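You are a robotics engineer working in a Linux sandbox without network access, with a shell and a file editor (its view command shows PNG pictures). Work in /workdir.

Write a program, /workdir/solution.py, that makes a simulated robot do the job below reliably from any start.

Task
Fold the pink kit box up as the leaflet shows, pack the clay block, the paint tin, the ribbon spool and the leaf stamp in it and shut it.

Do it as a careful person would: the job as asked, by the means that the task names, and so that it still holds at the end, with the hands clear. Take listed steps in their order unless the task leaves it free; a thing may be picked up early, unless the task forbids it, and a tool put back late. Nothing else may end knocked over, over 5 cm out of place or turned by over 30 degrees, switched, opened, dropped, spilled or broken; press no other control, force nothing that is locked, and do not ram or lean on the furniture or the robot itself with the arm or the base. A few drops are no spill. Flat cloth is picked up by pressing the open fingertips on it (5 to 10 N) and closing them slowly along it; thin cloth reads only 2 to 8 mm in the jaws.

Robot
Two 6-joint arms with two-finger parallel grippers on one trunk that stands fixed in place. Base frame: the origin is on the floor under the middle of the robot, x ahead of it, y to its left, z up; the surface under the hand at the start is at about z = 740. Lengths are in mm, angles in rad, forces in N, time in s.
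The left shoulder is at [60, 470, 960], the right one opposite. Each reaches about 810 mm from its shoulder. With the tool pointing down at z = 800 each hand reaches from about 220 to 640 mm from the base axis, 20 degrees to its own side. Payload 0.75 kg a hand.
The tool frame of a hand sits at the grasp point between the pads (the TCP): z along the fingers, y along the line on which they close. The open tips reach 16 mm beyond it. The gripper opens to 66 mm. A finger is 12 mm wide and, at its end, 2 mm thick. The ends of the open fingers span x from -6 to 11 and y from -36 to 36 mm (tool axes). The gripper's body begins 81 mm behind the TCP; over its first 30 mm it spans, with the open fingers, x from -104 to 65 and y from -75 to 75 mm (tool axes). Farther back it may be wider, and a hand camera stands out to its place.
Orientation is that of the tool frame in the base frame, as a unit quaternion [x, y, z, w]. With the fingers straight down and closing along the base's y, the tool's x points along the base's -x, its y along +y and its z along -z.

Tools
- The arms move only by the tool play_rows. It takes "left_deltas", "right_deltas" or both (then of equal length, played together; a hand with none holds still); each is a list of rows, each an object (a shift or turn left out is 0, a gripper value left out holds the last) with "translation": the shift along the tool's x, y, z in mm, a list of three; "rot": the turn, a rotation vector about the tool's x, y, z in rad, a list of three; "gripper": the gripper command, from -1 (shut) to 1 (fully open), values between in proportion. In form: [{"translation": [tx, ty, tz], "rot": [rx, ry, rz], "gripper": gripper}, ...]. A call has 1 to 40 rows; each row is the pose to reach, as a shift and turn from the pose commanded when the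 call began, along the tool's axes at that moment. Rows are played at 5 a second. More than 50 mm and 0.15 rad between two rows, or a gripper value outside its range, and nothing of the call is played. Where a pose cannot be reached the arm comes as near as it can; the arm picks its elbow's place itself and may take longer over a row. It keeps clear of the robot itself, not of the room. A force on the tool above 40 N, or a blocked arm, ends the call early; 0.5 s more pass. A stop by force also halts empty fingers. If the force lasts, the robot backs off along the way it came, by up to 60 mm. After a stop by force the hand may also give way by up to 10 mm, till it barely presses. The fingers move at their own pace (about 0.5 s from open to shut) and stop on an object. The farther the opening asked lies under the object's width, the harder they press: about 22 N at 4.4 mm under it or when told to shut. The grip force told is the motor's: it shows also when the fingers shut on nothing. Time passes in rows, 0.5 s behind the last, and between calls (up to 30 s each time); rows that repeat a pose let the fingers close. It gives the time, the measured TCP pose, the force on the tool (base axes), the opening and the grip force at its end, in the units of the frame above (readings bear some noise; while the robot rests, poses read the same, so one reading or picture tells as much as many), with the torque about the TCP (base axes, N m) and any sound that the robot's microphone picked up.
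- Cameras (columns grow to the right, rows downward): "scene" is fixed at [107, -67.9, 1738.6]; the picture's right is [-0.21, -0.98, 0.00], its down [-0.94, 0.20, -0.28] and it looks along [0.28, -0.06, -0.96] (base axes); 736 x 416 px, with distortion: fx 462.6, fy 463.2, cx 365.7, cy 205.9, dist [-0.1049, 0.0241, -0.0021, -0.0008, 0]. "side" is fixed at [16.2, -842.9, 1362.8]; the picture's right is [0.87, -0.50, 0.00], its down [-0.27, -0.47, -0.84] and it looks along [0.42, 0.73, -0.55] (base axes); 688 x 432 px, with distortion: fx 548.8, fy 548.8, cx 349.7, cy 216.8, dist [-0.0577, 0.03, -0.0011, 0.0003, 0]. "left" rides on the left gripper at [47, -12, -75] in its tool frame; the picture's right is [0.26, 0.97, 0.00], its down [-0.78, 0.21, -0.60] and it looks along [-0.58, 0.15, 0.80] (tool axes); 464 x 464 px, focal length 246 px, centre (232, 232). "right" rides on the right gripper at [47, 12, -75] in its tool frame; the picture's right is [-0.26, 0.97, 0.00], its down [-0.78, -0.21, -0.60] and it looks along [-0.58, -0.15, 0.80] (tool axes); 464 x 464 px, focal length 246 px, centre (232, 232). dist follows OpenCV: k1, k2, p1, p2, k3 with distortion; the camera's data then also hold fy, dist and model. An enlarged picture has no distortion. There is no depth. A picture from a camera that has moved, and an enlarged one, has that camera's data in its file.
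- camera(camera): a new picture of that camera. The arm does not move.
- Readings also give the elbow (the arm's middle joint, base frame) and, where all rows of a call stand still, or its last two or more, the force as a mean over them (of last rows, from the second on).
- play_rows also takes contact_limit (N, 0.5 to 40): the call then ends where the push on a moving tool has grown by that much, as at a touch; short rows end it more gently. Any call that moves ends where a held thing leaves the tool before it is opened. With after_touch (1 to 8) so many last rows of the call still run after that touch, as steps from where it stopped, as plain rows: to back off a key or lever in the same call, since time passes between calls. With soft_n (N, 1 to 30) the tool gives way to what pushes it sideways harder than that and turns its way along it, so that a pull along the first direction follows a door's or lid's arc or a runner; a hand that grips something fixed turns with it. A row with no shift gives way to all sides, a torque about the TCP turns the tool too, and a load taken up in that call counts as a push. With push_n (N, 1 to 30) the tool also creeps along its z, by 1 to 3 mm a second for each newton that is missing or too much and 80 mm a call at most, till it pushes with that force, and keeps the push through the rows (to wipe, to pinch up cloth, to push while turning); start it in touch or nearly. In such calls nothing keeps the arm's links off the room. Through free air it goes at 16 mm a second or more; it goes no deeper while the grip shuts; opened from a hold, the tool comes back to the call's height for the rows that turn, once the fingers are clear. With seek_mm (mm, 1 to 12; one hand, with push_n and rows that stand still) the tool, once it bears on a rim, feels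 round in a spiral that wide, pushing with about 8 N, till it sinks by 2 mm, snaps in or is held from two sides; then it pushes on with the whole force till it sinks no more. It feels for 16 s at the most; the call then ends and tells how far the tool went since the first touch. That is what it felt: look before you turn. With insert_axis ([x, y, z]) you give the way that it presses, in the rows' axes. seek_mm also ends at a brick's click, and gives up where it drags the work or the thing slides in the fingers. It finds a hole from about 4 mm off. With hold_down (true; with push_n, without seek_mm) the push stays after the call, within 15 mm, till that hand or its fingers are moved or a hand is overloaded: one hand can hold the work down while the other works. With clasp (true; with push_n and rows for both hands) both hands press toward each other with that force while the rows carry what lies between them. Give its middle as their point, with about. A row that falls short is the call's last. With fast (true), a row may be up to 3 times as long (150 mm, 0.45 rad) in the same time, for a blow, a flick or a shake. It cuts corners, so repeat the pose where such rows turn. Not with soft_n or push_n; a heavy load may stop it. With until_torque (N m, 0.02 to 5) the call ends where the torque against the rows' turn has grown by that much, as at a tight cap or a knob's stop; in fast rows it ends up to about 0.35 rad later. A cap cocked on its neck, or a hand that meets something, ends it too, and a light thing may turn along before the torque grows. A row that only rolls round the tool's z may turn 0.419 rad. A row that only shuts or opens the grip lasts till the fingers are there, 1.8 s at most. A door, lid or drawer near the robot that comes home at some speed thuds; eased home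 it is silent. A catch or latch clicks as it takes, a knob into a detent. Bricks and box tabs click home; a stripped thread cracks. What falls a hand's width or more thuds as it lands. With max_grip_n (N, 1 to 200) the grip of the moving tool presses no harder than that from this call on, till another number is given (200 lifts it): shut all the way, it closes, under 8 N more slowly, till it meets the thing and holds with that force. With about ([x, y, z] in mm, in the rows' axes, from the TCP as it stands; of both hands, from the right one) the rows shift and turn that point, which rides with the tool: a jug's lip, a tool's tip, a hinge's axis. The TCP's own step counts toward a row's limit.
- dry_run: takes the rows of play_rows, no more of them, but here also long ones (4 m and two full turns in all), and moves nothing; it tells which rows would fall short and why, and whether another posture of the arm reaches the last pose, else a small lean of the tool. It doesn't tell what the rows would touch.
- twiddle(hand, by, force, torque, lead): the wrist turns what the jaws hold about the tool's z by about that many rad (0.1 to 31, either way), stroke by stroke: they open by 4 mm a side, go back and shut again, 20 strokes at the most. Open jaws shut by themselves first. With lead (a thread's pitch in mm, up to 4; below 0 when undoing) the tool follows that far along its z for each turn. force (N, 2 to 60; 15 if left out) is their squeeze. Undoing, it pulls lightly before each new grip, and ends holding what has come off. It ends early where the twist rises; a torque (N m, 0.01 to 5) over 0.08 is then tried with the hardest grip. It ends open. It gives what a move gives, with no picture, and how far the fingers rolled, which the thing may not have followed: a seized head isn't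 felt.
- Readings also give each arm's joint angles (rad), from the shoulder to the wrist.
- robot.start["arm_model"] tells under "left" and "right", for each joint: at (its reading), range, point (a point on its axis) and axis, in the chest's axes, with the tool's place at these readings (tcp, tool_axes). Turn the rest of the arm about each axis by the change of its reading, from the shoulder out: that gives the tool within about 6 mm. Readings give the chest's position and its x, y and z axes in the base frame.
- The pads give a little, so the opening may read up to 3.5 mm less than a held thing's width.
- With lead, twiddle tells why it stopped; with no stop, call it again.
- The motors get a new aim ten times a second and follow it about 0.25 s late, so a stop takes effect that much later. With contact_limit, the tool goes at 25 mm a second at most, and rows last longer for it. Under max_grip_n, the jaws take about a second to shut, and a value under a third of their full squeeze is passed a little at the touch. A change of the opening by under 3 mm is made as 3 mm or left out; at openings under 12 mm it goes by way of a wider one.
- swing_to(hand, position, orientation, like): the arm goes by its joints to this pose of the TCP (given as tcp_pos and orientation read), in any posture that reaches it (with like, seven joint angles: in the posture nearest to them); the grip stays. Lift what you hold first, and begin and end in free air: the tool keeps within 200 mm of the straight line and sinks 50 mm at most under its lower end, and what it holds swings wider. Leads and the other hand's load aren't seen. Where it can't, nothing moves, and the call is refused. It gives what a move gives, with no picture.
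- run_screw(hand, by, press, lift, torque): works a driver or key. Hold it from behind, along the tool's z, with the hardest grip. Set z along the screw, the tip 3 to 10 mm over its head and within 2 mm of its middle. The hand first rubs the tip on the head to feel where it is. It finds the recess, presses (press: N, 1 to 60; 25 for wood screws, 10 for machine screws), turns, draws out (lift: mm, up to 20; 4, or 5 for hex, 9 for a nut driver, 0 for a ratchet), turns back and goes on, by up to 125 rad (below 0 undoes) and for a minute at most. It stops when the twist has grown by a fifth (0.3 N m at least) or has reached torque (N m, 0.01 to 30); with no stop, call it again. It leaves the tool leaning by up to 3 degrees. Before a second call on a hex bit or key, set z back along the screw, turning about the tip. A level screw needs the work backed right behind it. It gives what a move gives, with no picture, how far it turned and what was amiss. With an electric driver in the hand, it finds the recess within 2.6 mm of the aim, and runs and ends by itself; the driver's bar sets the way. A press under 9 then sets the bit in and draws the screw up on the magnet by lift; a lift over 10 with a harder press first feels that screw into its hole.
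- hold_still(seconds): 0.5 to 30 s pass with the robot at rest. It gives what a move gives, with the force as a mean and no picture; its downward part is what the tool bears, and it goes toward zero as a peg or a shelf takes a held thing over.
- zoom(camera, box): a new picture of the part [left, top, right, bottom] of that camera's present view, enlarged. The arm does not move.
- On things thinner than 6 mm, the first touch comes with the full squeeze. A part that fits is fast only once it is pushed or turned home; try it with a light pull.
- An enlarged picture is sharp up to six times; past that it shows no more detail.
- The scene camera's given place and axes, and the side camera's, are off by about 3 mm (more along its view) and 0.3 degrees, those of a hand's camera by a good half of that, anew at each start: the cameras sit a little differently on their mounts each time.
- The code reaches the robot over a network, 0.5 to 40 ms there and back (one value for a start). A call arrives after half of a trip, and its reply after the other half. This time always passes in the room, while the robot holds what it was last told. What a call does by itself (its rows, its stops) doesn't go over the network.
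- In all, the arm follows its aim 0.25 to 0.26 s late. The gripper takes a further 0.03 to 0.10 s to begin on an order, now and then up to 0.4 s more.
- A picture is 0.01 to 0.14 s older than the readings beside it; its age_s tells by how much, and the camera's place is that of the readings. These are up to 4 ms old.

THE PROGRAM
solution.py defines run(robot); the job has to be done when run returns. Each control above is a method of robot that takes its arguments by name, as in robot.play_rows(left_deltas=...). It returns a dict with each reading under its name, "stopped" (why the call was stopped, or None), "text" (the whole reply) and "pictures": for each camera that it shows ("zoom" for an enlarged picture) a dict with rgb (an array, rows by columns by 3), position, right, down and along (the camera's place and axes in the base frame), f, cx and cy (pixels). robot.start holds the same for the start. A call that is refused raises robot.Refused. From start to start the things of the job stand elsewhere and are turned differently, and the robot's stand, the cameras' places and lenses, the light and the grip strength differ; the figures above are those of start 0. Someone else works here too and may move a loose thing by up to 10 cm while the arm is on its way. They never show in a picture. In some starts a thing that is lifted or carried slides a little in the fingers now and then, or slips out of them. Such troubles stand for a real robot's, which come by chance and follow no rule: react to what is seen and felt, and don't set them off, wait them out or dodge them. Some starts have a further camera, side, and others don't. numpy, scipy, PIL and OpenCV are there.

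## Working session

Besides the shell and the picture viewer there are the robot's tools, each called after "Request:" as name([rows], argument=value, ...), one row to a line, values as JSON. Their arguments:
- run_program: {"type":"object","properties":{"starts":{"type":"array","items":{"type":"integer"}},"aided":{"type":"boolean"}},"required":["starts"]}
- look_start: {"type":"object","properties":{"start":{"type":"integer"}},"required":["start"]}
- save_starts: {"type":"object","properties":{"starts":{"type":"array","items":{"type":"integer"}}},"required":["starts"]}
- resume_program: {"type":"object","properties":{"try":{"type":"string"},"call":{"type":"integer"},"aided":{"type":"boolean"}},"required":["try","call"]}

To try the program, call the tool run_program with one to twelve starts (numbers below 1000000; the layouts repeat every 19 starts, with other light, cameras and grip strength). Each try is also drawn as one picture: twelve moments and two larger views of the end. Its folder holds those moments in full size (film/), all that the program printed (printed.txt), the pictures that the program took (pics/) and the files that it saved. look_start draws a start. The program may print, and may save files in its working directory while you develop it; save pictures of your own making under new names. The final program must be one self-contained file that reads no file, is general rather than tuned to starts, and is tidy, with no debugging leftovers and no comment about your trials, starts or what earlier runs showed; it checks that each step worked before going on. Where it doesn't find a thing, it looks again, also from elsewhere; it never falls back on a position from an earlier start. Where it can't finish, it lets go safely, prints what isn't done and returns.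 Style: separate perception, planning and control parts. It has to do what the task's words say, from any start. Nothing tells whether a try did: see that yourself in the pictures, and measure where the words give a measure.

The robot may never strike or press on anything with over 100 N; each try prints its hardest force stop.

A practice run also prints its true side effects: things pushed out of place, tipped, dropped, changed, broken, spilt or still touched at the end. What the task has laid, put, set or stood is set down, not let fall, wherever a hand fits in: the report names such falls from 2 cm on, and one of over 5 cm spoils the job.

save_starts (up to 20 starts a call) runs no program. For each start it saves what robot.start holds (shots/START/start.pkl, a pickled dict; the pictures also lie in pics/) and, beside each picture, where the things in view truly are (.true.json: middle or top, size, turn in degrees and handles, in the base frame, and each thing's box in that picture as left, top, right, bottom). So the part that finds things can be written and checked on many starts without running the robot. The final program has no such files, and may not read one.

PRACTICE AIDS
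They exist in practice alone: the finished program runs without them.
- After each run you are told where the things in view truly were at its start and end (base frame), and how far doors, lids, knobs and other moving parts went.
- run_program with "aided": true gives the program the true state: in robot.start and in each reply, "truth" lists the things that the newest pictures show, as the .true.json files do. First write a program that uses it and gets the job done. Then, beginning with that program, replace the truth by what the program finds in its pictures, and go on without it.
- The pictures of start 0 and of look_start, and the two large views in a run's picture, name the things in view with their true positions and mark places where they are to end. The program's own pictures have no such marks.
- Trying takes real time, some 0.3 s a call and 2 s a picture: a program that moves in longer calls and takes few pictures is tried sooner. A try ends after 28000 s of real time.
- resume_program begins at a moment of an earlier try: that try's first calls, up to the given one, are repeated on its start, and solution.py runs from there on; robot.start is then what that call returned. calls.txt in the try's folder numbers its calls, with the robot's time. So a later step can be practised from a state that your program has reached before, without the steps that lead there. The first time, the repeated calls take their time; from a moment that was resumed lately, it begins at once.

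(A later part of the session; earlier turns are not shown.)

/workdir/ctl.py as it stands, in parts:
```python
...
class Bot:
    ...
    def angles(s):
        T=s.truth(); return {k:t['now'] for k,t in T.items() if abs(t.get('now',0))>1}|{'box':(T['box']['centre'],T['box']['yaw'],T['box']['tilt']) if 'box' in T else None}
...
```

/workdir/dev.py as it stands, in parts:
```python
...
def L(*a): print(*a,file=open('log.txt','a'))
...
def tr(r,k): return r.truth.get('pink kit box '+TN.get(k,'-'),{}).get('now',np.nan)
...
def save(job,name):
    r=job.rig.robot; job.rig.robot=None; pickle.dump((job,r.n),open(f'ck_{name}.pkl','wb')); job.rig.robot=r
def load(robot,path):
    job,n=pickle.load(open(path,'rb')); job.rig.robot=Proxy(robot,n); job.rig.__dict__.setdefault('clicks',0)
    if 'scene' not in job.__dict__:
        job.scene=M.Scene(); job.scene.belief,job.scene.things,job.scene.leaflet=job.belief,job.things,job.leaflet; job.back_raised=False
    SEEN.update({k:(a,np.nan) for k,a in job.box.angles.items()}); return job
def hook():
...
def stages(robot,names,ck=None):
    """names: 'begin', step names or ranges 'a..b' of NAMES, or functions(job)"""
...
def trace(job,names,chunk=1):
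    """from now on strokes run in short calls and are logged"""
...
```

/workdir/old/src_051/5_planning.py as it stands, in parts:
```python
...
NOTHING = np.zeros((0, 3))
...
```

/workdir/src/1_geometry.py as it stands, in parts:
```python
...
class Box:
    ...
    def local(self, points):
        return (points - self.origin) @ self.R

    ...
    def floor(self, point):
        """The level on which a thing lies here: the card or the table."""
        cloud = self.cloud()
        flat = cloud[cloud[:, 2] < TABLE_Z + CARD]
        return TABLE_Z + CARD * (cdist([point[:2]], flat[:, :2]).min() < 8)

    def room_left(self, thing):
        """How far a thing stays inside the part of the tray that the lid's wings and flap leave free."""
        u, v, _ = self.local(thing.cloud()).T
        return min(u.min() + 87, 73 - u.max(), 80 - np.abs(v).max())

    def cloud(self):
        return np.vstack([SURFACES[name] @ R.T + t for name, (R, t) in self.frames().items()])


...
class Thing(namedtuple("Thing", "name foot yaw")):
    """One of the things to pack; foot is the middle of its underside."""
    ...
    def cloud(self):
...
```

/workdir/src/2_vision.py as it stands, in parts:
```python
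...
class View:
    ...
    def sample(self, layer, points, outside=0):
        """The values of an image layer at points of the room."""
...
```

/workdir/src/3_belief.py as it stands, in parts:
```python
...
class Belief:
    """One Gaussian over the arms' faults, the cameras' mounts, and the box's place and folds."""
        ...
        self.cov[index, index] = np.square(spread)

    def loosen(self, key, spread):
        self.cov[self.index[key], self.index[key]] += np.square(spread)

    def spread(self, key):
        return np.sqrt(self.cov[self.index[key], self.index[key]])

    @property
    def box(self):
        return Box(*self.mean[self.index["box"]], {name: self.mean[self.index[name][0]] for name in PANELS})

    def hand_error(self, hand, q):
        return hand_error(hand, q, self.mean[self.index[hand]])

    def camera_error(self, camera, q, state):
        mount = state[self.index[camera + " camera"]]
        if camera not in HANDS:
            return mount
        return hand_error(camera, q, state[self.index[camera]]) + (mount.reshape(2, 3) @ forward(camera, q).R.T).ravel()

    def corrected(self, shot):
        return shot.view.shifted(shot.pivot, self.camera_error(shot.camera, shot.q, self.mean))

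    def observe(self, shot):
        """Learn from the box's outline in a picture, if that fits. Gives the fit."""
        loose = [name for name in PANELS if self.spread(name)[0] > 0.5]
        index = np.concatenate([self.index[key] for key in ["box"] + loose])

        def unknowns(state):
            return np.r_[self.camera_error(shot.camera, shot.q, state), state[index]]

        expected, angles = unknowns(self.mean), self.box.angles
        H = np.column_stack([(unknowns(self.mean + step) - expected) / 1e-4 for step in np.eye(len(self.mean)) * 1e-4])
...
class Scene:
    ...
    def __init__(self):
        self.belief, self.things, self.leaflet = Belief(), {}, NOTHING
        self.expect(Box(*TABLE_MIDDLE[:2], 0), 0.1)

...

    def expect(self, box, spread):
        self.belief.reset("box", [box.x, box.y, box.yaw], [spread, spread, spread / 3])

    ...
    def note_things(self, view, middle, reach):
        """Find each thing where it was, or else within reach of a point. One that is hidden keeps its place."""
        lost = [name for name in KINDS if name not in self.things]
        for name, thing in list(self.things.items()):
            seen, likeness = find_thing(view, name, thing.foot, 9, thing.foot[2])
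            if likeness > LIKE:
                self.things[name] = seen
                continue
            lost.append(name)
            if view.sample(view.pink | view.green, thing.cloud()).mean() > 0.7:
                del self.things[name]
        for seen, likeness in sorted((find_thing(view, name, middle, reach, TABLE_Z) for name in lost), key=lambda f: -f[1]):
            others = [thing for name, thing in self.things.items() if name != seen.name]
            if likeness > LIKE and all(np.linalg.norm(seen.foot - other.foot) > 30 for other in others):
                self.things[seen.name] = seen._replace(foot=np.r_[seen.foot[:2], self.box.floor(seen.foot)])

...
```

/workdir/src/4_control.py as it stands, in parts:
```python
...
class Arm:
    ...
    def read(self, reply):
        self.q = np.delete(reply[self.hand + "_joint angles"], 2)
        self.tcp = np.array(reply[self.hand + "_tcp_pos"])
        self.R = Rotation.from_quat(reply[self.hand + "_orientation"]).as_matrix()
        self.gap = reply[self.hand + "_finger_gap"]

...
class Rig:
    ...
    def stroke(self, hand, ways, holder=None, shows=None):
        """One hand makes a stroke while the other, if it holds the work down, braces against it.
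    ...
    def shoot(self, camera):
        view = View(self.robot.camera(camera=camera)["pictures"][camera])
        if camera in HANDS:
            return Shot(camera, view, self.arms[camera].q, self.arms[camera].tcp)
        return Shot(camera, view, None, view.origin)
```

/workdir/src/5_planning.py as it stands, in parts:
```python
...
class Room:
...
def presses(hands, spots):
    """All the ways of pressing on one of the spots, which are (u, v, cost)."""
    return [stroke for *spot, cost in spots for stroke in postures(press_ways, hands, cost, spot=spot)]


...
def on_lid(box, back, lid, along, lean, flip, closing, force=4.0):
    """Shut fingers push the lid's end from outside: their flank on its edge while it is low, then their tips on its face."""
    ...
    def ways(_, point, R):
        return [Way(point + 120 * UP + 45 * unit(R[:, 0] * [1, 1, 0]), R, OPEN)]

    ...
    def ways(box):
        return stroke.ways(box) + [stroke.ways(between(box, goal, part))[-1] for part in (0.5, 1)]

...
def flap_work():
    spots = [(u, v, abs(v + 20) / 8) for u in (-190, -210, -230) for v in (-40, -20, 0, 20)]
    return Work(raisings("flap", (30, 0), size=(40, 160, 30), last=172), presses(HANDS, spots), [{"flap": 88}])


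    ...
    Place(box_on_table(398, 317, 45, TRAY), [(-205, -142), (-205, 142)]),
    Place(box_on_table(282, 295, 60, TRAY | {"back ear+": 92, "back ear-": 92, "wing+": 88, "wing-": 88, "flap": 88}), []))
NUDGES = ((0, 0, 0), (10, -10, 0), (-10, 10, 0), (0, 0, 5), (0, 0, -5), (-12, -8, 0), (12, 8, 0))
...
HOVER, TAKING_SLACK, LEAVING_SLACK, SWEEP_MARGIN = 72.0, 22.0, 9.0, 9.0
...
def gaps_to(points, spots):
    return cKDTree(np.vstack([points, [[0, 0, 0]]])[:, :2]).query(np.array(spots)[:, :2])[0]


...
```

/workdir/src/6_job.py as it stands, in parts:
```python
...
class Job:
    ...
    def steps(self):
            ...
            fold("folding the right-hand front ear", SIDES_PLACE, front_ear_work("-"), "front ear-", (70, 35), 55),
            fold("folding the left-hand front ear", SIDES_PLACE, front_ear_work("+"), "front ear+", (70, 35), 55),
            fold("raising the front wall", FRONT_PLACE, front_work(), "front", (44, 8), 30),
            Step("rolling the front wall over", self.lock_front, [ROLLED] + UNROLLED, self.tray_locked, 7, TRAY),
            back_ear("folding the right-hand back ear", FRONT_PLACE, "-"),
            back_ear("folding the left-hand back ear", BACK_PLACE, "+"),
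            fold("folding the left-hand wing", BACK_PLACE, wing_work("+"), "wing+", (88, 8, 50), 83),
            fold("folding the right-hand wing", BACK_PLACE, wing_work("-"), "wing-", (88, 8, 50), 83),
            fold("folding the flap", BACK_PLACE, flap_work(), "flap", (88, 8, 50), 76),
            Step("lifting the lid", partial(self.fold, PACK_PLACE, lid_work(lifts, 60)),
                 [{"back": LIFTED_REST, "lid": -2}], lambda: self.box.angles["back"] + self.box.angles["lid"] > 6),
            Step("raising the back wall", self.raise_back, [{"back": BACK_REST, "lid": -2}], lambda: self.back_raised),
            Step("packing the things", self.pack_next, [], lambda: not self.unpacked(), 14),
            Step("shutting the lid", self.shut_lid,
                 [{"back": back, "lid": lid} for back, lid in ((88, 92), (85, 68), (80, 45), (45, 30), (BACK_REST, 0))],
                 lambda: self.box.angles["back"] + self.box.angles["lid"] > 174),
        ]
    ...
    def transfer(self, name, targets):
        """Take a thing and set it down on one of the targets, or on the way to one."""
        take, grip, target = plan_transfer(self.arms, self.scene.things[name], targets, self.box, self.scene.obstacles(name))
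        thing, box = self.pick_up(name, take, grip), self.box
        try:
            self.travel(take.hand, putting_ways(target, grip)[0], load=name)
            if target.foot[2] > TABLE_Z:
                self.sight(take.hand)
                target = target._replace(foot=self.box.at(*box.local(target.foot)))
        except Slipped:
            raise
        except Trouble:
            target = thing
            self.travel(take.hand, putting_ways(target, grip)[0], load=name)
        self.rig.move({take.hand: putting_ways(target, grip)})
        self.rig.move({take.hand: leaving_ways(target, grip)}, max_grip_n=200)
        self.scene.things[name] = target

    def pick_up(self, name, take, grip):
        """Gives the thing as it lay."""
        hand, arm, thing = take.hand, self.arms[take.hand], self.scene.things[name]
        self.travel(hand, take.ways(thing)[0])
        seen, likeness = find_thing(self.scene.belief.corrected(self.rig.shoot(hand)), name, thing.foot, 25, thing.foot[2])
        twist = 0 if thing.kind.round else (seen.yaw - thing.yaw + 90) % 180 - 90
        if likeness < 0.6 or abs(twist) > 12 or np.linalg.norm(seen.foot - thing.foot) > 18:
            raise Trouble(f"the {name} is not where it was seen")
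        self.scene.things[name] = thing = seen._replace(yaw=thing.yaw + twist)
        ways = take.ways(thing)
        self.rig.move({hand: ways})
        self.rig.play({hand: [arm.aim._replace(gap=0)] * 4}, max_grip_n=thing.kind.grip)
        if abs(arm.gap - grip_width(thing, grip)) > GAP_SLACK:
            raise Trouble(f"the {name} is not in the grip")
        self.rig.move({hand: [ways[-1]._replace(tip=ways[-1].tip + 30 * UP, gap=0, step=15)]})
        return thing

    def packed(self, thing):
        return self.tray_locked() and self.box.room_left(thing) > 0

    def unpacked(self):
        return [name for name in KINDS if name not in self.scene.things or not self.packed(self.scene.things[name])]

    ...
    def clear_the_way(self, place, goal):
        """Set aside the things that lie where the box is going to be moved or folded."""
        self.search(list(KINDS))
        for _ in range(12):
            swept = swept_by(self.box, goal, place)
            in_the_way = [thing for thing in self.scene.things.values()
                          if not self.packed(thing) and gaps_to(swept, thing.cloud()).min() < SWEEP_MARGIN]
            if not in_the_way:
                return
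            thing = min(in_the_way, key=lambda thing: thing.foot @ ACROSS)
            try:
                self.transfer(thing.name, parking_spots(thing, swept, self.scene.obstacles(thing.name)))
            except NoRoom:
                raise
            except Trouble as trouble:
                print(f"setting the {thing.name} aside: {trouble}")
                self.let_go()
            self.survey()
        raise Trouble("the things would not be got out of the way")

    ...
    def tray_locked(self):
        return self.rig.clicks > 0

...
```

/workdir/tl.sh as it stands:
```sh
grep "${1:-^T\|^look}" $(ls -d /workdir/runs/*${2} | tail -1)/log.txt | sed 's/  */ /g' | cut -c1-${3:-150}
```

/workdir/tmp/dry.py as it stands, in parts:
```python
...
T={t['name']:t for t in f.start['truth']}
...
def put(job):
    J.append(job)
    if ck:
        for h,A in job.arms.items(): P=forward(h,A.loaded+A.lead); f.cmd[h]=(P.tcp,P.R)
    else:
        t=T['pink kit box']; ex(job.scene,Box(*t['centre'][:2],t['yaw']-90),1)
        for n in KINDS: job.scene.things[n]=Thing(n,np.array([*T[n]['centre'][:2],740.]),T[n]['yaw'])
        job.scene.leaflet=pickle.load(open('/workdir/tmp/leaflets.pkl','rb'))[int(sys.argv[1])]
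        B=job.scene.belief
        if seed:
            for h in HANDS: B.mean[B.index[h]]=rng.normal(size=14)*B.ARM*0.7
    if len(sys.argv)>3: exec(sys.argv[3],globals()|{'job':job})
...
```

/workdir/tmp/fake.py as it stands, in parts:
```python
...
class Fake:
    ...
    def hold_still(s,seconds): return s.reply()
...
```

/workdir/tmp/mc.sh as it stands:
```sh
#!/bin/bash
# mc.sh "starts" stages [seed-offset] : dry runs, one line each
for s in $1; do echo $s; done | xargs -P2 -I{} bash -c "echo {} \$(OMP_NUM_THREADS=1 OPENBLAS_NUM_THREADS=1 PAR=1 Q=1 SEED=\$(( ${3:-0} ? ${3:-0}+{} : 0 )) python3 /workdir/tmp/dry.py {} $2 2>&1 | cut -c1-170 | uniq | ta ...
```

Request:
resume_program(try="052_start2", call=432, aided=true)

```text
start 2: the program ran to its end; ended at 804 s after 45 calls; force stops 0; side effects: none; picture: runs/053_start2/film.png
truly, at the start (base frame, mm): pink kit box middle [280.0, -105.0, 741.0], turned 140.0 degrees; clay block middle [487.0, 77.0, 749.0], turned -51.0 degrees; pink kit box inside top [279.0, -106.0, 743.0], turned 140.0 degrees; paint tin middle [531.0, -36.0, 749.0], turned -168.0 degrees; ribbon spool middle [426.0, -257.0, 749.0], turned -105.0 degrees; leaf stamp middle [599.0, -121.0, 749.0], turned -129.0 degrees; leaflet middle [469.0, -500.0, 873.0], turned -143.0 degrees; pink kit box left side middle [364.0, -176.0, 741.0], turned to 0.0 degrees (shut 90.0, open 0.0); pink kit box left back ear middle [290.0, -264.0, 741.0], turned to 0.0 degrees (shut 90.0, open 0.0); pink kit box left front ear middle [440.0, -87.0, 741.0], turned to -0.0 degrees (shut 90.0, open 0.0); pink kit box right front ear middle [271.0, 56.0, 741.0], turned to -0.0 degrees (shut 90.0, open 0.0); pink kit box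 left lid wing middle [209.0, -345.0, 741.0], turned to 0.0 degrees (shut 90.0, open 0.0); pink kit box front wall middle [354.0, -16.0, 741.0], turned to -0.0 degrees (shut 90.0, open 0.0); pink kit box wall top middle [372.0, 4.0, 741.0], turned to -0.0 degrees (shut 90.0, open 0.0); pink kit box inner wall middle [390.0, 25.0, 741.0], turned to 0.0 degrees (shut 90.0, open 0.0); pink kit box right side middle [195.0, -33.0, 741.0], turned to 0.0 degrees (shut 90.0, open 0.0)
truly, at the end (base frame, mm): pink kit box middle [416.0, -7.0, 741.0], turned 151.0 degrees; clay block middle [400.0, 24.0, 752.0], turned -28.0 degrees; pink kit box inside top [415.0, -9.0, 743.0], turned 151.0 degrees; paint tin middle [428.0, -54.0, 752.0], turned -167.0 degrees; ribbon spool middle [365.0, -35.0, 752.0], turned -134.0 degrees; leaf stamp middle [466.0, -3.0, 752.0], turned -118.0 degrees; pink kit box wall top middle [459.0, 70.0, 790.0], turned to 87.6 degrees (shut 90.0, open 0.0); pink kit box lid flap middle [455.0, 63.0, 788.0], turned to 90.3 degrees (shut 90.0, open 0.0); pink kit box front wall middle [460.0, 73.0, 766.0], turned to 89.4 degrees (shut 90.0, open 0.0); pink kit box inner wall middle [457.0, 67.0, 766.0], turned to 91.6 degrees (shut 90.0, open 0.0); pink kit box lid middle [412.0, -14.0, 799.0], turned to 87.1 degrees (shut 90.0, open 0.0); pink kit box left lid wing middle [487.0, -49.0, 780.0], turned to 89.8 degrees (shut 90.0, open 0.0); pink kit box left side middle [492.0, -49.0, 766.0], turned to 89.6 degrees (shut 90.0, open 0.0); pink kit box right lid wing middle [343.0, 30.0, 780.0], turned to 88.7 degrees (shut 90.0, open 0.0); pink kit box right side middle [340.0, 34.0, 766.0], turned to 89.5 degrees (shut 90.0, open 0.0); pink kit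 box left back ear middle [426.0, -114.0, 766.0], turned to 89.4 degrees (shut 90.0, open 0.0)
truly, parts that move: pink kit box left side turns from 90 (shut) to 0 (open) degrees: 0 at the start, 0 to 89.6 on the way, 89.6 at the end; pink kit box left back ear turns from 90 (shut) to 0 (open) degrees: 0 at the start, 0 to 94.8 on the way, 89.4 at the end; pink kit box left front ear turns from 90 (shut) to 0 (open) degrees: -0 at the start, -0 to -0 on the way, -0 at the end; pink kit box right front ear turns from 90 (shut) to 0 (open) degrees: -0 at the start, -0 to -0 on the way, -0 at the end; pink kit box left lid wing turns from 90 (shut) to 0 (open) degrees: 0 at the start, 0 to 89.9 on the way, 89.8 at the end; pink kit box front wall turns from 90 (shut) to 0 (open) degrees: -0 at the start, -0 to 90.5 on the way, 89.4 at the end; pink kit box wall top turns from 90 (shut) to 0 (open) degrees: -0 at the start, -0 to 87.6 on the way, 87.6 at the end; pink kit box inner wall turns from 90 (shut) to 0 (open) degrees: 0 at the start, 0 to 91.7 on the way, 91.6 at the end
enter cpu2 #442 t=759 box [285.3 298.1] 60.4 err [-4.5 -2.1 -0.6] 
press cpu1 #477 t=804 box [285.3 298.1] 60.4 err [-3.5 -2.1 -0.6] lid=-2/87 flap=88/90 backE-=88/89
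```

```bash
cd /workdir && ./tl.sh '^T' ; tail -3 tmp/mc1.txt
```

```text
T -- 3 5
T at 57,-25,50 push 3,0,-5 lag 0,0,4 gap 0/0 | 22 91 90 89 89 89 | box 0,0,0 0 F 10 21
T at 57,-25,50 push 3,0,-5 lag 0,0,4 gap 0/0 | 22 91 90 89 89 89 | box 0,0,0 0 F 9 20
T at 57,-25,50 push 3,0,-5 lag 0,0,4 gap 0/0 | 22 91 90 89 89 89 | box 0,0,0 0 F 8 20
T at 59,-26,72 push 0,0,0 lag -1,1,-4 gap 0/0 | 22 86 90 89 91 89 | box 0,0,0 0 F 4 18
T at 57,-27,75 push 0,0,0 lag 0,2,0 gap 0/0 | 22 85 90 89 91 89 | box 0,0,0 0 F 4 18
T -- 8 12
T at 57,-26,49 push 5,0,-9 lag 1,1,7 gap 0/0 | 22 94 90 89 90 89 | box 0,0,0 0 F 10 20
T at 60,-26,49 push 8,0,-12 lag -2,1,5 gap 0/0 | 22 92 90 89 92 90 | box 0,0,0 0 F 7 16
T at 60,-26,48 push 8,0,-12 lag -2,1,5 gap 0/0 | 22 92 90 89 92 90 | box 0,0,0 0 F 10 17
T at 59,-26,63 push 0,0,0 lag -1,1,-2 gap 0/0 | 22 89 90 89 89 89 | box 0,0,0 0 F 5 17
T at 57,-27,74 push 0,0,0 lag 0,2,1 gap 0/0 | 22 86 90 89 91 89 | box 0,0,0 0 F 5 17
T -- 14 12
T at 58,-23,49 push 7,0,-8 lag -1,-2,7 gap 0/0 | 22 93 90 89 89 90 | box 0,0,0 0 F 15 19
T at 61,-23,49 push 14,0,-12 lag -4,-2,5 gap 0/0 | 22 92 90 89 90 90 | box 0,0,0 0 F 15 17
T at 61,-22,49 push 14,0,-12 lag -4,-3,5 gap 0/0 | 22 92 90 89 90 90 | box 0,0,0 0 F 14 16
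T at 62,-22,49 push 14,0,-12 lag -4,-3,5 gap 0/0 | 22 92 90 89 90 90 | box 0,1,0 0 F 13 16
T at 57,-26,54 push 0,0,0 lag 0,1,0 gap 0/0 | 22 92 90 89 88 89 | box 0,0,0 0 F 4 17
T at 56,-28,76 push 0,0,0 lag 1,3,0 gap 0/0 | 22 85 90 89 91 89 | box 0,0,0 0 F 5 17
T -- 14 22
T at 55,-26,49 push 6,0,-11 lag 2,1,8 gap 0/0 | 22 94 90 89 90 89 | box 0,0,0 0 F 10 19
T at 57,-25,48 push 14,0,-22 lag 0,0,6 gap 0/0 | 22 92 90 89 93 90 | box 0,0,0 0 F 16 16
T at 57,-25,48 push 14,0,-22 lag 0,0,6 gap 0/0 | 22 92 90 89 92 90 | box 0,0,0 0 F 18 16
T at 57,-25,48 push 14,0,-22 lag 0,0,6 gap 0/0 | 22 92 90 89 92 90 | box 0,0,0 0 F 17 17
T at 58,-25,54 push 5,0,-7 lag -1,0,-1 gap 0/0 | 22 91 90 89 90 90 | box 0,0,0 0 F 2 19
T at 59,-28,70 push 0,0,0 lag -2,3,-2 gap 0/0 | 22 87 90 89 90 89 | box 0,0,0 0 F 8 19
T at 57,-28,74 push 0,0,0 lag 1,3,1 gap 0/0 | 22 87 90 89 90 89 | box 0,0,0 0 F 4 18
T -- 10 28
T at 53,-26,48 push 3,0,-12 lag 4,1,9 gap 0/0 | 22 94 90 89 90 89 | box 0,0,0 0 F 15 18
T at 55,-26,48 push 10,0,-28 lag 2,1,5 gap 0/0 | 22 92 90 89 92 90 | box 0,0,0 0 F 21 17
T at 56,-26,48 push 10,0,-28 lag 2,1,5 gap 0/0 | 22 92 90 89 92 90 | box 0,0,0 0 F 21 17
T at 56,-26,48 push 10,0,-28 lag 2,1,5 gap 0/0 | 22 92 90 89 92 90 | box 0,0,0 0 F 21 17
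T at 56,-25,50 push 3,0,-9 lag 2,0,4 gap 0/0 | 22 92 90 89 89 89 | box 0,0,0 0 F 1 17
T at 58,-27,70 push 0,0,0 lag 0,2,-2 gap 0/0 | 22 87 90 89 90 89 | box 0,0,0 0 F 4 16
T at 58,-28,77 push 0,0,0 lag 0,3,-1 gap 0/0 | 22 87 90 89 90 89 | box 0,0,0 0 F 4 15
T at 57,-28,100 push 0,0,0 lag 1,3,-1 gap 0/0 | 22 87 90 89 90 89 | box 0,0,0 0 F 4 16
17 finished|
16 finished|
18 folding the right-hand front ear: the two hands find no room for this step|finished|
```

```bash
cd /workdir && cat > solution.py <<'EOF'
exec(open('/workdir/dev.py').read())
def show(job,tag):
    r=job.rig.robot; job.rig.shoot('left'); T=r.truth; z=lambda n:T['pink kit box '+n]['centre'][2]
    L('T',tag,'t=%.0f'%r.time,'tip z %.0f'%(job.arms['right'].tip[2]-740),'lid z',z('lid'),'flap z',z('lid flap'),*['%s=%.1f'%(n,tr(r,n)) for n in ('back','lid','flap','wing-','wing+','back ear+','back ear-')])
def press(job):
    push,guide=job.pg; box=job.box; k=push.ways.keywords; r=job.rig.robot
    shut=on_lid(box,90,90,force=0,**k); show(job,'entered')
    for f,d,t in ((3,5,0.5),(3,5,25),(0,25,.5),(14,14,.5),(14,14,25),(0,25,25)):
        job.rig.stroke('right',[on_lid(box,90,b,**k) for b in (84,88)]+[shut._replace(push=f*box.u-d*UP)]*2,'left')
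        r.hold_still(seconds=t); show(job,'pressed %s'%((f,d,t),))
        job.rig.stroke('right',[shut,shut._replace(tip=shut.tip+33*UP,step=8)],'left'); show(job,'   up')
        r.hold_still(seconds=5); show(job,'   later')
def run(robot): stages(robot,[press],'/workdir/runs/053_start2/ck_enter.pkl')
EOF
```

```text
(no output)
```

Request:
resume_program(try="053_start2", call=442, aided=true)

```text
start 2: the program ran to its end; ended at 806 s after 16 calls; force stops 1, the hardest at 48 N; side effects: kit box lid is still touched; picture: runs/054_start2/film.png
truly, at the start (base frame, mm): pink kit box middle [280.0, -105.0, 741.0], turned 140.0 degrees; clay block middle [487.0, 77.0, 749.0], turned -51.0 degrees; pink kit box inside top [279.0, -106.0, 743.0], turned 140.0 degrees; paint tin middle [531.0, -36.0, 749.0], turned -168.0 degrees; ribbon spool middle [426.0, -257.0, 749.0], turned -105.0 degrees; leaf stamp middle [599.0, -121.0, 749.0], turned -129.0 degrees; leaflet middle [469.0, -500.0, 873.0], turned -143.0 degrees; pink kit box left side middle [364.0, -176.0, 741.0], turned to 0.0 degrees (shut 90.0, open 0.0); pink kit box left back ear middle [290.0, -264.0, 741.0], turned to 0.0 degrees (shut 90.0, open 0.0); pink kit box left front ear middle [440.0, -87.0, 741.0], turned to -0.0 degrees (shut 90.0, open 0.0); pink kit box right front ear middle [271.0, 56.0, 741.0], turned to -0.0 degrees (shut 90.0, open 0.0); pink kit box left lid wing middle [209.0, -345.0, 741.0], turned to 0.0 degrees (shut 90.0, open 0.0); pink kit box front wall middle [354.0, -16.0, 741.0], turned to -0.0 degrees (shut 90.0, open 0.0); pink kit box wall top middle [372.0, 4.0, 741.0], turned to -0.0 degrees (shut 90.0, open 0.0); pink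 kit box inner wall middle [390.0, 25.0, 741.0], turned to 0.0 degrees (shut 90.0, open 0.0); pink kit box right side middle [195.0, -33.0, 741.0], turned to 0.0 degrees (shut 90.0, open 0.0)
truly, at the end (base frame, mm): pink kit box middle [420.0, -5.0, 741.0], turned 152.0 degrees; clay block middle [402.0, 27.0, 752.0], turned -28.0 degrees; pink kit box inside top [419.0, -6.0, 743.0], turned 152.0 degrees; paint tin middle [431.0, -52.0, 752.0], turned -166.0 degrees; ribbon spool middle [367.0, -34.0, 752.0], turned -132.0 degrees; leaf stamp middle [469.0, 1.0, 752.0], turned -117.0 degrees; pink kit box front wall middle [462.0, 77.0, 766.0], turned to 89.4 degrees (shut 90.0, open 0.0); pink kit box lid flap middle [457.0, 66.0, 809.0], turned to 90.0 degrees (shut 90.0, open 0.0); pink kit box wall top middle [461.0, 74.0, 789.0], turned to 95.0 degrees (shut 90.0, open 0.0); pink kit box inner wall middle [459.0, 71.0, 765.0], turned to 85.1 degrees (shut 90.0, open 0.0); pink kit box lid middle [415.0, -13.0, 809.0], turned to 79.8 degrees (shut 90.0, open 0.0); pink kit box left lid wing middle [491.0, -45.0, 791.0], turned to 89.9 degrees (shut 90.0, open 0.0); pink kit box left side middle [496.0, -45.0, 766.0], turned to 89.7 degrees (shut 90.0, open 0.0); pink kit box right side middle [343.0, 36.0, 766.0], turned to 89.7 degrees (shut 90.0, open 0.0); pink kit box right lid wing middle [346.0, 32.0, 791.0], turned to 88.7 degrees (shut 90.0, open 0.0); pink kit box left back ear middle [431.0, -110.0, 766.0], turned to 90.1 degrees (shut 90.0, open 0.0)
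truly, parts that move: pink kit box left side turns from 90 (shut) to 0 (open) degrees: 0 at the start, 0 to 89.7 on the way, 89.7 at the end; pink kit box left back ear turns from 90 (shut) to 0 (open) degrees: 0 at the start, 0 to 94.9 on the way, 90.1 at the end; pink kit box left front ear turns from 90 (shut) to 0 (open) degrees: -0 at the start, -0 to -0 on the way, -0 at the end; pink kit box right front ear turns from 90 (shut) to 0 (open) degrees: -0 at the start, -0 to 90.8 on the way, 89.6 at the end; pink kit box left lid wing turns from 90 (shut) to 0 (open) degrees: 0 at the start, 0 to 89.9 on the way, 89.9 at the end; pink kit box front wall turns from 90 (shut) to 0 (open) degrees: -0 at the start, -0 to 90.5 on the way, 89.4 at the end; pink kit box wall top turns from 90 (shut) to 0 (open) degrees: -0 at the start, -0 to 95 on the way, 95 at the end; pink kit box inner wall turns from 90 (shut) to 0 (open) degrees: 0 at the start, 0 to 91.7 on the way, 85.1 at the end
a move ended early: stopped in row 10 (right hand): the force on the tool passed its limit at 48 N (the readings are from after the stop); the commanded pose is now the measured one
FAILED in <function press at 0x7f95731f3100> #458 t=806 box [285.3 298.1] 60.4 err [-7.5 -4.1 -1.6]
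```

```bash
cd /workdir && ./tl.sh '^T'
```

```text
T entered t=759 tip z 80 lid z 805.0 flap z 801.0 back=nan lid=80.1 flap=94.7 wing-=89.9 wing+=88.7 back ear+=nan back ear-=93.6
T pressed (3, 5, 0.5) t=761 tip z 49 lid z 786.0 flap z 764.0 back=nan lid=91.4 flap=89.1 wing-=89.9 wing+=88.7 back ear+=nan back ear-=94.9
T up t=763 tip z 87 lid z 808.0 flap z 807.0 back=nan lid=81.4 flap=90.7 wing-=89.9 wing+=88.7 back ear+=nan back ear-=89.3
T later t=769 tip z 87 lid z 810.0 flap z 811.0 back=nan lid=80.3 flap=89.2 wing-=89.9 wing+=88.7 back ear+=nan back ear-=89.3
T pressed (3, 5, 25) t=796 tip z 89 lid z 786.0 flap z 763.0 back=nan lid=92.2 flap=88.9 wing-=89.9 wing+=88.7 back ear+=nan back ear-=93.7
T up t=798 tip z 86 lid z 808.0 flap z 806.0 back=nan lid=81.7 flap=90.7 wing-=89.9 wing+=88.7 back ear+=nan back ear-=89.3
T later t=804 tip z 86 lid z 809.0 flap z 810.0 back=nan lid=80.6 flap=89.2 wing-=89.9 wing+=88.7 back ear+=nan back ear-=89.3
T STOP a move ended early: stopped in row 10 (right hand): the force on the tool passed its limit at 48 N (the readings are from after the stop); the 
```

```bash
cd /workdir && ls runs/051_start2 runs/051_start2/film runs/051_start2/pics | tr '\n' ' '; tail -3 runs/051_start2/printed.txt | cut -c1-300; python3 - <<'EOF'
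from PIL import Image
import glob
ims=[Image.open(sorted(glob.glob(f'runs/{r}_start2/film/*.png'))[-1]) for r in ('051','053')]
print([i.size for i in ims])
W=Image.new('RGB',(sum(i.width for i in ims),max(i.height for i in ims))); x=0
for i in ims: W.paste(i,(x,0)); x+=i.width
W.save('tmp/a.png')
EOF
```

```text
runs/051_start2: calls.txt ck_enter.pkl ck_probe.pkl film film.png log.txt pics printed.txt solution.py  runs/051_start2/film: 00_424s.png 01_448s.png 02_473s.png 03_505s.png 04_533s.png 05_562s.png 06_562s.png 07_592s.png 08_630s.png 09_639s.png 10_673s.png 11_684s.png  runs/051_start2/pics: 435_scene.json 435_scene.png 438_left.json 438_left.png enter cpu2 #391 t=663 box [282.2 297.9] 60.6 err [-3.8 -2.1 -0.4] 
probe cpu0 #406 t=684 box [282.2 297.9] 60.6 err [-3.8 -2.1 -0.4] lid=-0/92 flap=88/87
[(640, 400), (640, 400)]
```

View /workdir/tmp/a.png

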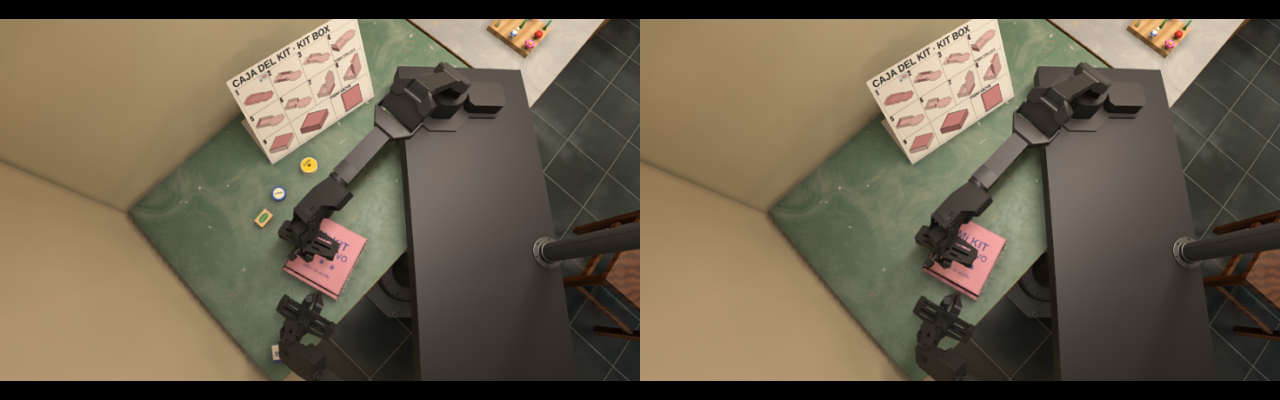

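```bash
cd /workdir
python3 - <<'EOF'
import re
def sub(f,a,b,n=1):
    s=open(f).read(); assert s.count(a)>=1,(f,a); open(f,'w').write(s.replace(a,b) if n==0 else s.replace(a,b,n))
f='src/3_belief.py'
sub(f,'''        self.belief, self.things, self.leaflet = Belief(), {}, NOTHING
''','''        self.belief, self.leaflet = Belief(), NOTHING
        self.loose, self.packed = {}, {}  # the things outside the tray, and those in it in the box's axes
''')
sub(f,'''    def expect(self, box, spread):''','''    @property
    def things(self):
        box = self.box
        return self.loose | {name: Thing(name, box.at(*thing.foot), thing.yaw + box.yaw) for name, thing in self.packed.items()}

    def forget(self, name):
        self.loose.pop(name, None)
        self.packed.pop(name, None)

    def note(self, thing):
        box = self.box
        self.forget(thing.name)
        if box.angles["inner"] > 80 and box.room_left(thing) > 0:
            self.packed[thing.name] = Thing(thing.name, box.local(thing.foot), thing.yaw - box.yaw)
        else:
            self.loose[thing.name] = thing

    def expect(self, box, spread):''')
sub(f,'''        for name, thing in list(self.things.items()):''','''        for name, thing in self.things.items():''')
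sub(f,'''                self.things[name] = seen
''','''                self.note(seen)
''')
sub(f,'''            if view.sample(view.pink | view.green, thing.cloud()).mean() > 0.7:
                del self.things[name]
''','''            covered = name in self.packed and self.box.angles["back"] + self.box.angles["lid"] > 60
            if not covered and view.sample(view.pink | view.green, thing.cloud()).mean() > 0.7:
                self.forget(name)
''')
sub(f,'''self.things[seen.name] = seen._replace(foot=np.r_[seen.foot[:2], self.box.floor(seen.foot)])''','''self.note(seen._replace(foot=np.r_[seen.foot[:2], self.box.floor(seen.foot)]))''')
f='src/6_job.py'
sub(f,'self.scene.things[name] = target','self.scene.note(target)')
sub(f,'''        self.scene.things[name] = thing = seen._replace(yaw=thing.yaw + twist)
''','''        thing = seen._replace(yaw=thing.yaw + twist)
        self.scene.note(thing)
''')
sub(f,'''    def packed(self, thing):
        return self.tray_locked() and self.box.room_left(thing) > 0

''','')
sub(f,'''if name not in self.scene.things or not self.packed(self.scene.things[name])]''','''if name not in self.scene.packed]''')
sub(f,'''[thing for thing in self.scene.things.values()
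                          if not self.packed(thing) and gaps_to(swept, thing.cloud()).min() < SWEEP_MARGIN]''','''[thing for thing in self.scene.loose.values() if gaps_to(swept, thing.cloud()).min() < SWEEP_MARGIN]''')
sub(f,'''"flap", (88, 8, 50), 76)''','''"flap", (76, 8, 45), 68)''')
f='src/5_planning.py'
sub(f,'''size=(40, 160, 30), last=172), presses(HANDS, spots), [{"flap": 88}])''','''size=(40, 160, 30), last=150), presses(HANDS, spots), [{"flap": 76}])''')
sub(f,'''"flap": 88}), []))''','''"flap": 76}), []))''')
f='dev.py'
sub(f,'''job.scene.belief,job.scene.things,job.scene.leaflet=job.belief,job.things,job.leaflet; job.back_raised=False
''','''job.scene.belief,job.scene.loose,job.scene.leaflet=job.belief,job.things,job.leaflet; job.back_raised=False
    if 'things' in job.scene.__dict__:
        job.scene.loose,job.scene.packed={},{}
        for t in job.scene.__dict__.pop('things').values(): job.scene.note(t)
''')
sub('tmp/dry.py',"job.scene.things[n]=Thing","job.scene.loose[n]=Thing")
EOF
ls runs/050_start2/*.pkl
cat > solution.py <<'EOF'
exec(open('/workdir/dev.py').read())
def show(job,tag):
    r=job.rig.robot; job.rig.shoot('left'); T=r.truth; z=lambda n:T['pink kit box '+n]['centre'][2]
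    L('T',tag,'t=%.0f'%r.time,'tip z %.0f'%(job.arms['right'].tip[2]-740),'lid z',z('lid'),'flap z',z('lid flap'),*['%s=%.1f'%(n,tr(r,n)) for n in ('back','lid','flap','wing-','wing+','back ear+','back ear-')])
def tr1(job): trace(job,['back','lid','wing-','wing+','flap','front'],3)
def run(robot):
    job=stages(robot,['wing-..pack',tr1,'shut_lid'],'/workdir/runs/050_start2/ck_raise_wing+.pkl'); show(job,'end'); job.rig.robot.hold_still(seconds=10); show(job,'later')
EOF
```

```text
runs/050_start2/ck_fold_back_ear+.pkl
runs/050_start2/ck_fold_back_ear-.pkl
runs/050_start2/ck_lift_lid.pkl
runs/050_start2/ck_raise_back.pkl
runs/050_start2/ck_raise_flap.pkl
runs/050_start2/ck_raise_wing+.pkl
runs/050_start2/ck_raise_wing-.pkl
runs/050_start2/ck_shut_lid.pkl
runs/050_start2/ck_t.pkl
runs/050_start2/ck_tow_back.pkl
runs/050_start2/ck_tow_pack.pkl
```

Request:
resume_program(try="050_start2", call=336, aided=true)

```text
start 2: the program ran to its end; ended at 841 s after 167 calls; force stops 0; side effects: kit box lid is still touched; picture: runs/055_start2/film.png
truly, at the start (base frame, mm): pink kit box middle [280.0, -105.0, 741.0], turned 140.0 degrees; clay block middle [487.0, 77.0, 749.0], turned -51.0 degrees; pink kit box inside top [279.0, -106.0, 743.0], turned 140.0 degrees; paint tin middle [531.0, -36.0, 749.0], turned -168.0 degrees; ribbon spool middle [426.0, -257.0, 749.0], turned -105.0 degrees; leaf stamp middle [599.0, -121.0, 749.0], turned -129.0 degrees; leaflet middle [469.0, -500.0, 873.0], turned -143.0 degrees; pink kit box left side middle [364.0, -176.0, 741.0], turned to 0.0 degrees (shut 90.0, open 0.0); pink kit box left back ear middle [290.0, -264.0, 741.0], turned to 0.0 degrees (shut 90.0, open 0.0); pink kit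 box left front ear middle [440.0, -87.0, 741.0], turned to -0.0 degrees (shut 90.0, open 0.0); pink kit box right front ear middle [271.0, 56.0, 741.0], turned to -0.0 degrees (shut 90.0, open 0.0); pink kit box left lid wing middle [209.0, -345.0, 741.0], turned to 0.0 degrees (shut 90.0, open 0.0); pink kit box front wall middle [354.0, -16.0, 741.0], turned to -0.0 degrees (shut 90.0, open 0.0); pink kit box wall top middle [372.0, 4.0, 741.0], turned to -0.0 degrees (shut 90.0, open 0.0); pink kit box inner wall middle [390.0, 25.0, 741.0], turned to 0.0 degrees (shut 90.0, open 0.0); pink kit box right side middle [195.0, -33.0, 741.0], turned to 0.0 degrees (shut 90.0, open 0.0)
truly, at the end (base frame, mm): pink kit box middle [431.0, -25.0, 741.0], turned 166.0 degrees; clay block middle [404.0, 4.0, 752.0], turned -13.0 degrees; pink kit box inside top [430.0, -26.0, 743.0], turned 166.0 degrees; ribbon spool middle [378.0, -63.0, 752.0], turned -118.0 degrees; leaf stamp middle [479.0, -4.0, 752.0], turned -134.0 degrees; pink kit box lid flap middle [450.0, 55.0, 857.0], turned to 28.6 degrees (shut 90.0, open 0.0); pink kit box lid middle [427.0, -41.0, 824.0], turned to 71.8 degrees (shut 90.0, open 0.0); pink kit box wall top middle [452.0, 61.0, 790.0], turned to 87.5 degrees (shut 90.0, open 0.0); pink kit box front wall middle [453.0, 64.0, 766.0], turned to 89.4 degrees (shut 90.0, open 0.0); pink kit box inner wall middle [451.0, 58.0, 766.0], turned to 91.6 degrees (shut 90.0, open 0.0); pink kit box left lid wing middle [509.0, -50.0, 808.0], turned to 90.7 degrees (shut 90.0, open 0.0); pink kit box left side middle [515.0, -46.0, 766.0], turned to 89.0 degrees (shut 90.0, open 0.0); pink kit box right side middle [346.0, -4.0, 766.0], turned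 to 89.0 degrees (shut 90.0, open 0.0); pink kit box left back ear middle [468.0, -125.0, 766.0], turned to 89.2 degrees (shut 90.0, open 0.0); pink kit box back wall middle [408.0, -116.0, 766.0], turned to 84.7 degrees (shut 90.0, open 0.0); pink kit box right back ear middle [351.0, -96.0, 766.0], turned to 89.2 degrees (shut 90.0, open 0.0)
truly, parts that move: pink kit box left side turns from 90 (shut) to 0 (open) degrees: 0 at the start, 0 to 89.1 on the way, 89 at the end; pink kit box left back ear turns from 90 (shut) to 0 (open) degrees: 0 at the start, -1 to 172 on the way, 89.2 at the end; pink kit box left front ear turns from 90 (shut) to 0 (open) degrees: -0 at the start, -0 to 89.6 on the way, 89.6 at the end; pink kit box right front ear turns from 90 (shut) to 0 (open) degrees: -0 at the start, -0 to 89.6 on the way, 89.6 at the end; pink kit box left lid wing turns from 90 (shut) to 0 (open) degrees: 0 at the start, 0 to 172 on the way, 90.7 at the end; pink kit box front wall turns from 90 (shut) to 0 (open) degrees: -0 at the start, -0 to 89.6 on the way, 89.4 at the end; pink kit box wall top turns from 90 (shut) to 0 (open) degrees: -0 at the start, -0 to 89.2 on the way, 87.5 at the end; pink kit box inner wall turns from 90 (shut) to 0 (open) degrees: 0 at the start, 0 to 92.2 on the way, 91.6 at the end
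wing- cpu7 #365 t=572 box [402.7 309.9] 48.5 err [-2.1 -2.3 -0.5] wing-=99/98
flap cpu4 #380 t=609 box [407.2 306.4] 50.2 err [-2.4 -2.7  0.2] flap=78/77
lift cpu5 #398 t=658 box [280.8 295.7] 59.7 err [-2.3 -2.6 -0.3] back=20/12 lid=-7/-0 backE-=90/93 wing-=98/91
back cpu4 #411 t=691 box [281.3 297.3] 59.9 err [-2.9 -2.3 -0.1] back=24/19 lid=-3/3
pack cpu7 #459 t=779 box [281.2 297.1] 59.7 err [-2.1 -2.3 -0.3] back=21/19 lid=1/3 backE+=82/88
tr1 cpu0 #459 t=779 box [281.2 297.1] 59.7 err [-2.1 -2.3 -0.3] 
shut_lid cpu3 #500 t=830 box [280.8 297.1] 59.7 err [-22.4  13.4 -16.3] back=21/90 lid=1/73 flap=77/29 backE-=89/89
```

```bash
cd /workdir && ./tl.sh '^T\|^shows\|^chose' | cut -c1-120
```

```text
shows True {'wing-': 32} [3548, 3614, 3535, 2833, 1870, 1103, 3176]
chose True 4 {'wing-': 76}
chose True 5 {'wing-': 76}
chose True 4 {'wing-': 99}
chose True 5 {'wing-': 99}
shows True {'flap': 32} [12528, 12457, 12213, 11166, 9973, 8450, 6625]
chose True 4 {'flap': 79}
chose True 5 {'flap': 78}
chose True 1 {}
chose True 2 {'back': 20, 'lid': -6}
chose True 3 {'back': 20, 'lid': -7}
shows True {'back': 90, 'lid': 10} [47702, 49006, 51042, 57150, 59248, 3865, 11624]
chose True 2 {'back': 24, 'lid': -3}
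chose True 3 {'back': 24, 'lid': -3}
chose True 1 {}
chose True 1 {}
chose True 1 {}
chose True 1 {}
chose True 1 {}
chose True 1 {}
chose True 1 {}
chose True 1 {}
T at 86,30,68 push 0,0,0 lag -2,0,2 gap 0/0 | 19 3 91 89 77 89 | box 0,0,0 0 F 3 3
T at 86,30,60 push 0,0,0 lag -2,0,2 gap 0/0 | 19 3 91 89 77 89 | box 0,0,0 0 F 3 3
T at 87,32,55 push 0,0,-12 lag -3,-2,2 gap 0/0 | 19 3 91 89 77 89 | box 0,0,0 0 F 15 3
T at 87,32,55 push 0,0,-16 lag -3,-2,0 gap 0/0 | 19 3 91 89 77 89 | box 0,0,0 0 F 21 2
T at -324,-27,90 push 0,0,0 lag -1,2,-2 gap 0/0 | 19 3 91 89 77 89 | box 0,0,0 0 F 3 20
T at -312,-30,52 push 2,0,0 lag -2,5,-4 gap 0/0 | 19 3 91 89 77 89 | box 0,0,0 0 F 6 21
T at -291,-29,73 push 4,0,0 lag -3,4,-3 gap 0/0 | 19 3 91 89 77 89 | box 0,0,0 0 F 5 20
T at -272,-28,105 push 4,0,0 lag -3,3,-4 gap 0/0 | 19 3 91 89 77 89 | box 0,0,0 0 F 4 21
T at -250,-26,133 push 4,0,0 lag -4,1,-5 gap 0/0 | 19 5 91 89 77 89 | box 0,0,0 0 F 5 20
T at -226,-26,156 push 4,0,0 lag -3,1,-5 gap 0/0 | 19 6 91 89 77 89 | box 0,0,0 0 F 7 20
T at -198,-26,173 push 4,0,0 lag -2,1,-3 gap 0/0 | 19 7 91 89 77 89 | box 0,0,0 0 F 7 21
T at -169,-26,187 push 4,0,1 lag -1,1,-3 gap 0/0 | 64 8 91 89 77 89 | box 0,0,0 0 F 6 20
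T at -138,-25,197 push 4,0,0 lag -1,0,-4 gap 0/0 | 72 9 91 89 77 89 | box 0,0,0 0 F 7 20
T at -108,-23,201 push 4,0,0 lag -1,-2,-3 gap 0/0 | 80 10 91 89 77 89 | box 0,0,0 0 F 7 20
T at -79,-25,200 push 4,0,-1 lag 0,0,-2 gap 0/0 | 87 12 91 89 77 89 | box 0,0,0 0 F 7 19
T at -52,-26,195 push 4,0,-1 lag -2,1,-1 gap 0/0 | 87 17 91 89 77 89 | box 0,0,0 0 F 9 19
T at -31,-25,188 push 4,0,-2 lag -2,0,-1 gap 0/0 | 87 25 91 89 77 89 | box 0,0,0 0 F 9 20
T at -11,-25,177 push 3,0,-2 lag -1,0,-1 gap 0/0 | 87 34 91 89 77 89 | box 0,0,0 0 F 10 20
T at 6,-25,160 push 3,0,-3 lag 0,0,2 gap 0/0 | 87 43 91 89 77 89 | box 0,0,0 0 F 10 20
T at 23,-25,142 push 3,0,-3 lag -1,0,3 gap 0/0 | 87 52 91 89 77 89 | box 0,0,0 0 F 12 20
T at 34,-25,123 push 2,0,-3 lag 2,0,4 gap 0/0 | 87 61 91 89 77 89 | box 0,0,0 0 F 10 19
T at 43,-25,105 push 1,0,-4 lag 3,0,1 gap 0/0 | 87 68 91 89 78 89 | box 0,0,2 0 F 19 20
T at 52,-29,103 push 1,0,-4 lag 1,4,-18 gap 0/0 | 87 69 91 89 84 89 | box 6,-6,2 4 F 30 21
T at 58,-29,106 push 1,0,-4 lag -3,4,-27 gap 0/0 | 87 68 91 89 86 89 | box 7,-6,6 4 F 34 24
T at 59,-29,105 push 1,0,-4 lag -4,4,-32 gap 0/0 | 87 68 91 89 86 89 | box 8,-8,5 4 F 32 22
T at 61,-31,104 push 1,0,-4 lag -6,6,-35 gap 0/0 | 87 68 91 89 85 89 | box 12,-10,3 6 F 26 24
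T at 96,31,55 push 0,0,-4 lag -12,-1,0 gap 0/0 | 87 68 91 89 85 89 | box 2,-2,-3 2 F 11 35
T at 103,39,45 push 0,0,-5 lag -10,-9,16 gap 0/0 | 87 88 91 89 4 89 | box -15,-11,-3 8 F 6 5
T at 101,44,27 push 0,0,-20 lag -8,-14,28 gap 0/0 | 88 89 91 89 25 89 | box -18,-12,-3 8 F 3 5
T at 61,-27,60 push 3,0,-5 lag -3,1,-6 gap 0/0 | 91 87 91 89 23 89 | box 4,-2,0 2 F 19 8
T at 62,-27,60 push 6,0,-8 lag -4,2,-6 gap 0/0 | 91 87 91 89 23 90 | box 4,-2,0 2 F 19 5
T at 62,-27,59 push 6,0,-8 lag -4,2,-6 gap 0/0 | 91 87 91 89 22 90 | box 4,-2,0 2 F 17 6
T at 62,-26,59 push 8,0,-12 lag -4,1,-6 gap 0/0 | 91 87 91 89 21 90 | box 4,-2,0 2 F 19 6
T at 60,-26,62 push 0,0,0 lag -3,1,-8 gap 0/0 | 90 87 91 89 28 89 | box 4,-2,0 2 F 7 5
T at 50,-29,73 push 0,0,0 lag 1,0,-1 gap 0/0 | 90 86 91 89 28 89 | box 3,-3,0 2 F 10 4
T at 38,-38,107 push 0,0,0 lag -1,3,2 gap 0/0 | 90 73 91 89 29 89 | box 3,-3,0 2 F 11 5
T end t=830 tip z 107 lid z 822.0 flap z 853.0 back=90.1 lid=72.8 flap=28.6 wing-=90.7 wing+=88.7 back ear+=88.0 back ea
T later t=841 tip z 107 lid z 824.0 flap z 857.0 back=90.1 lid=71.8 flap=28.6 wing-=90.7 wing+=88.7 back ear+=88.0 back 
```

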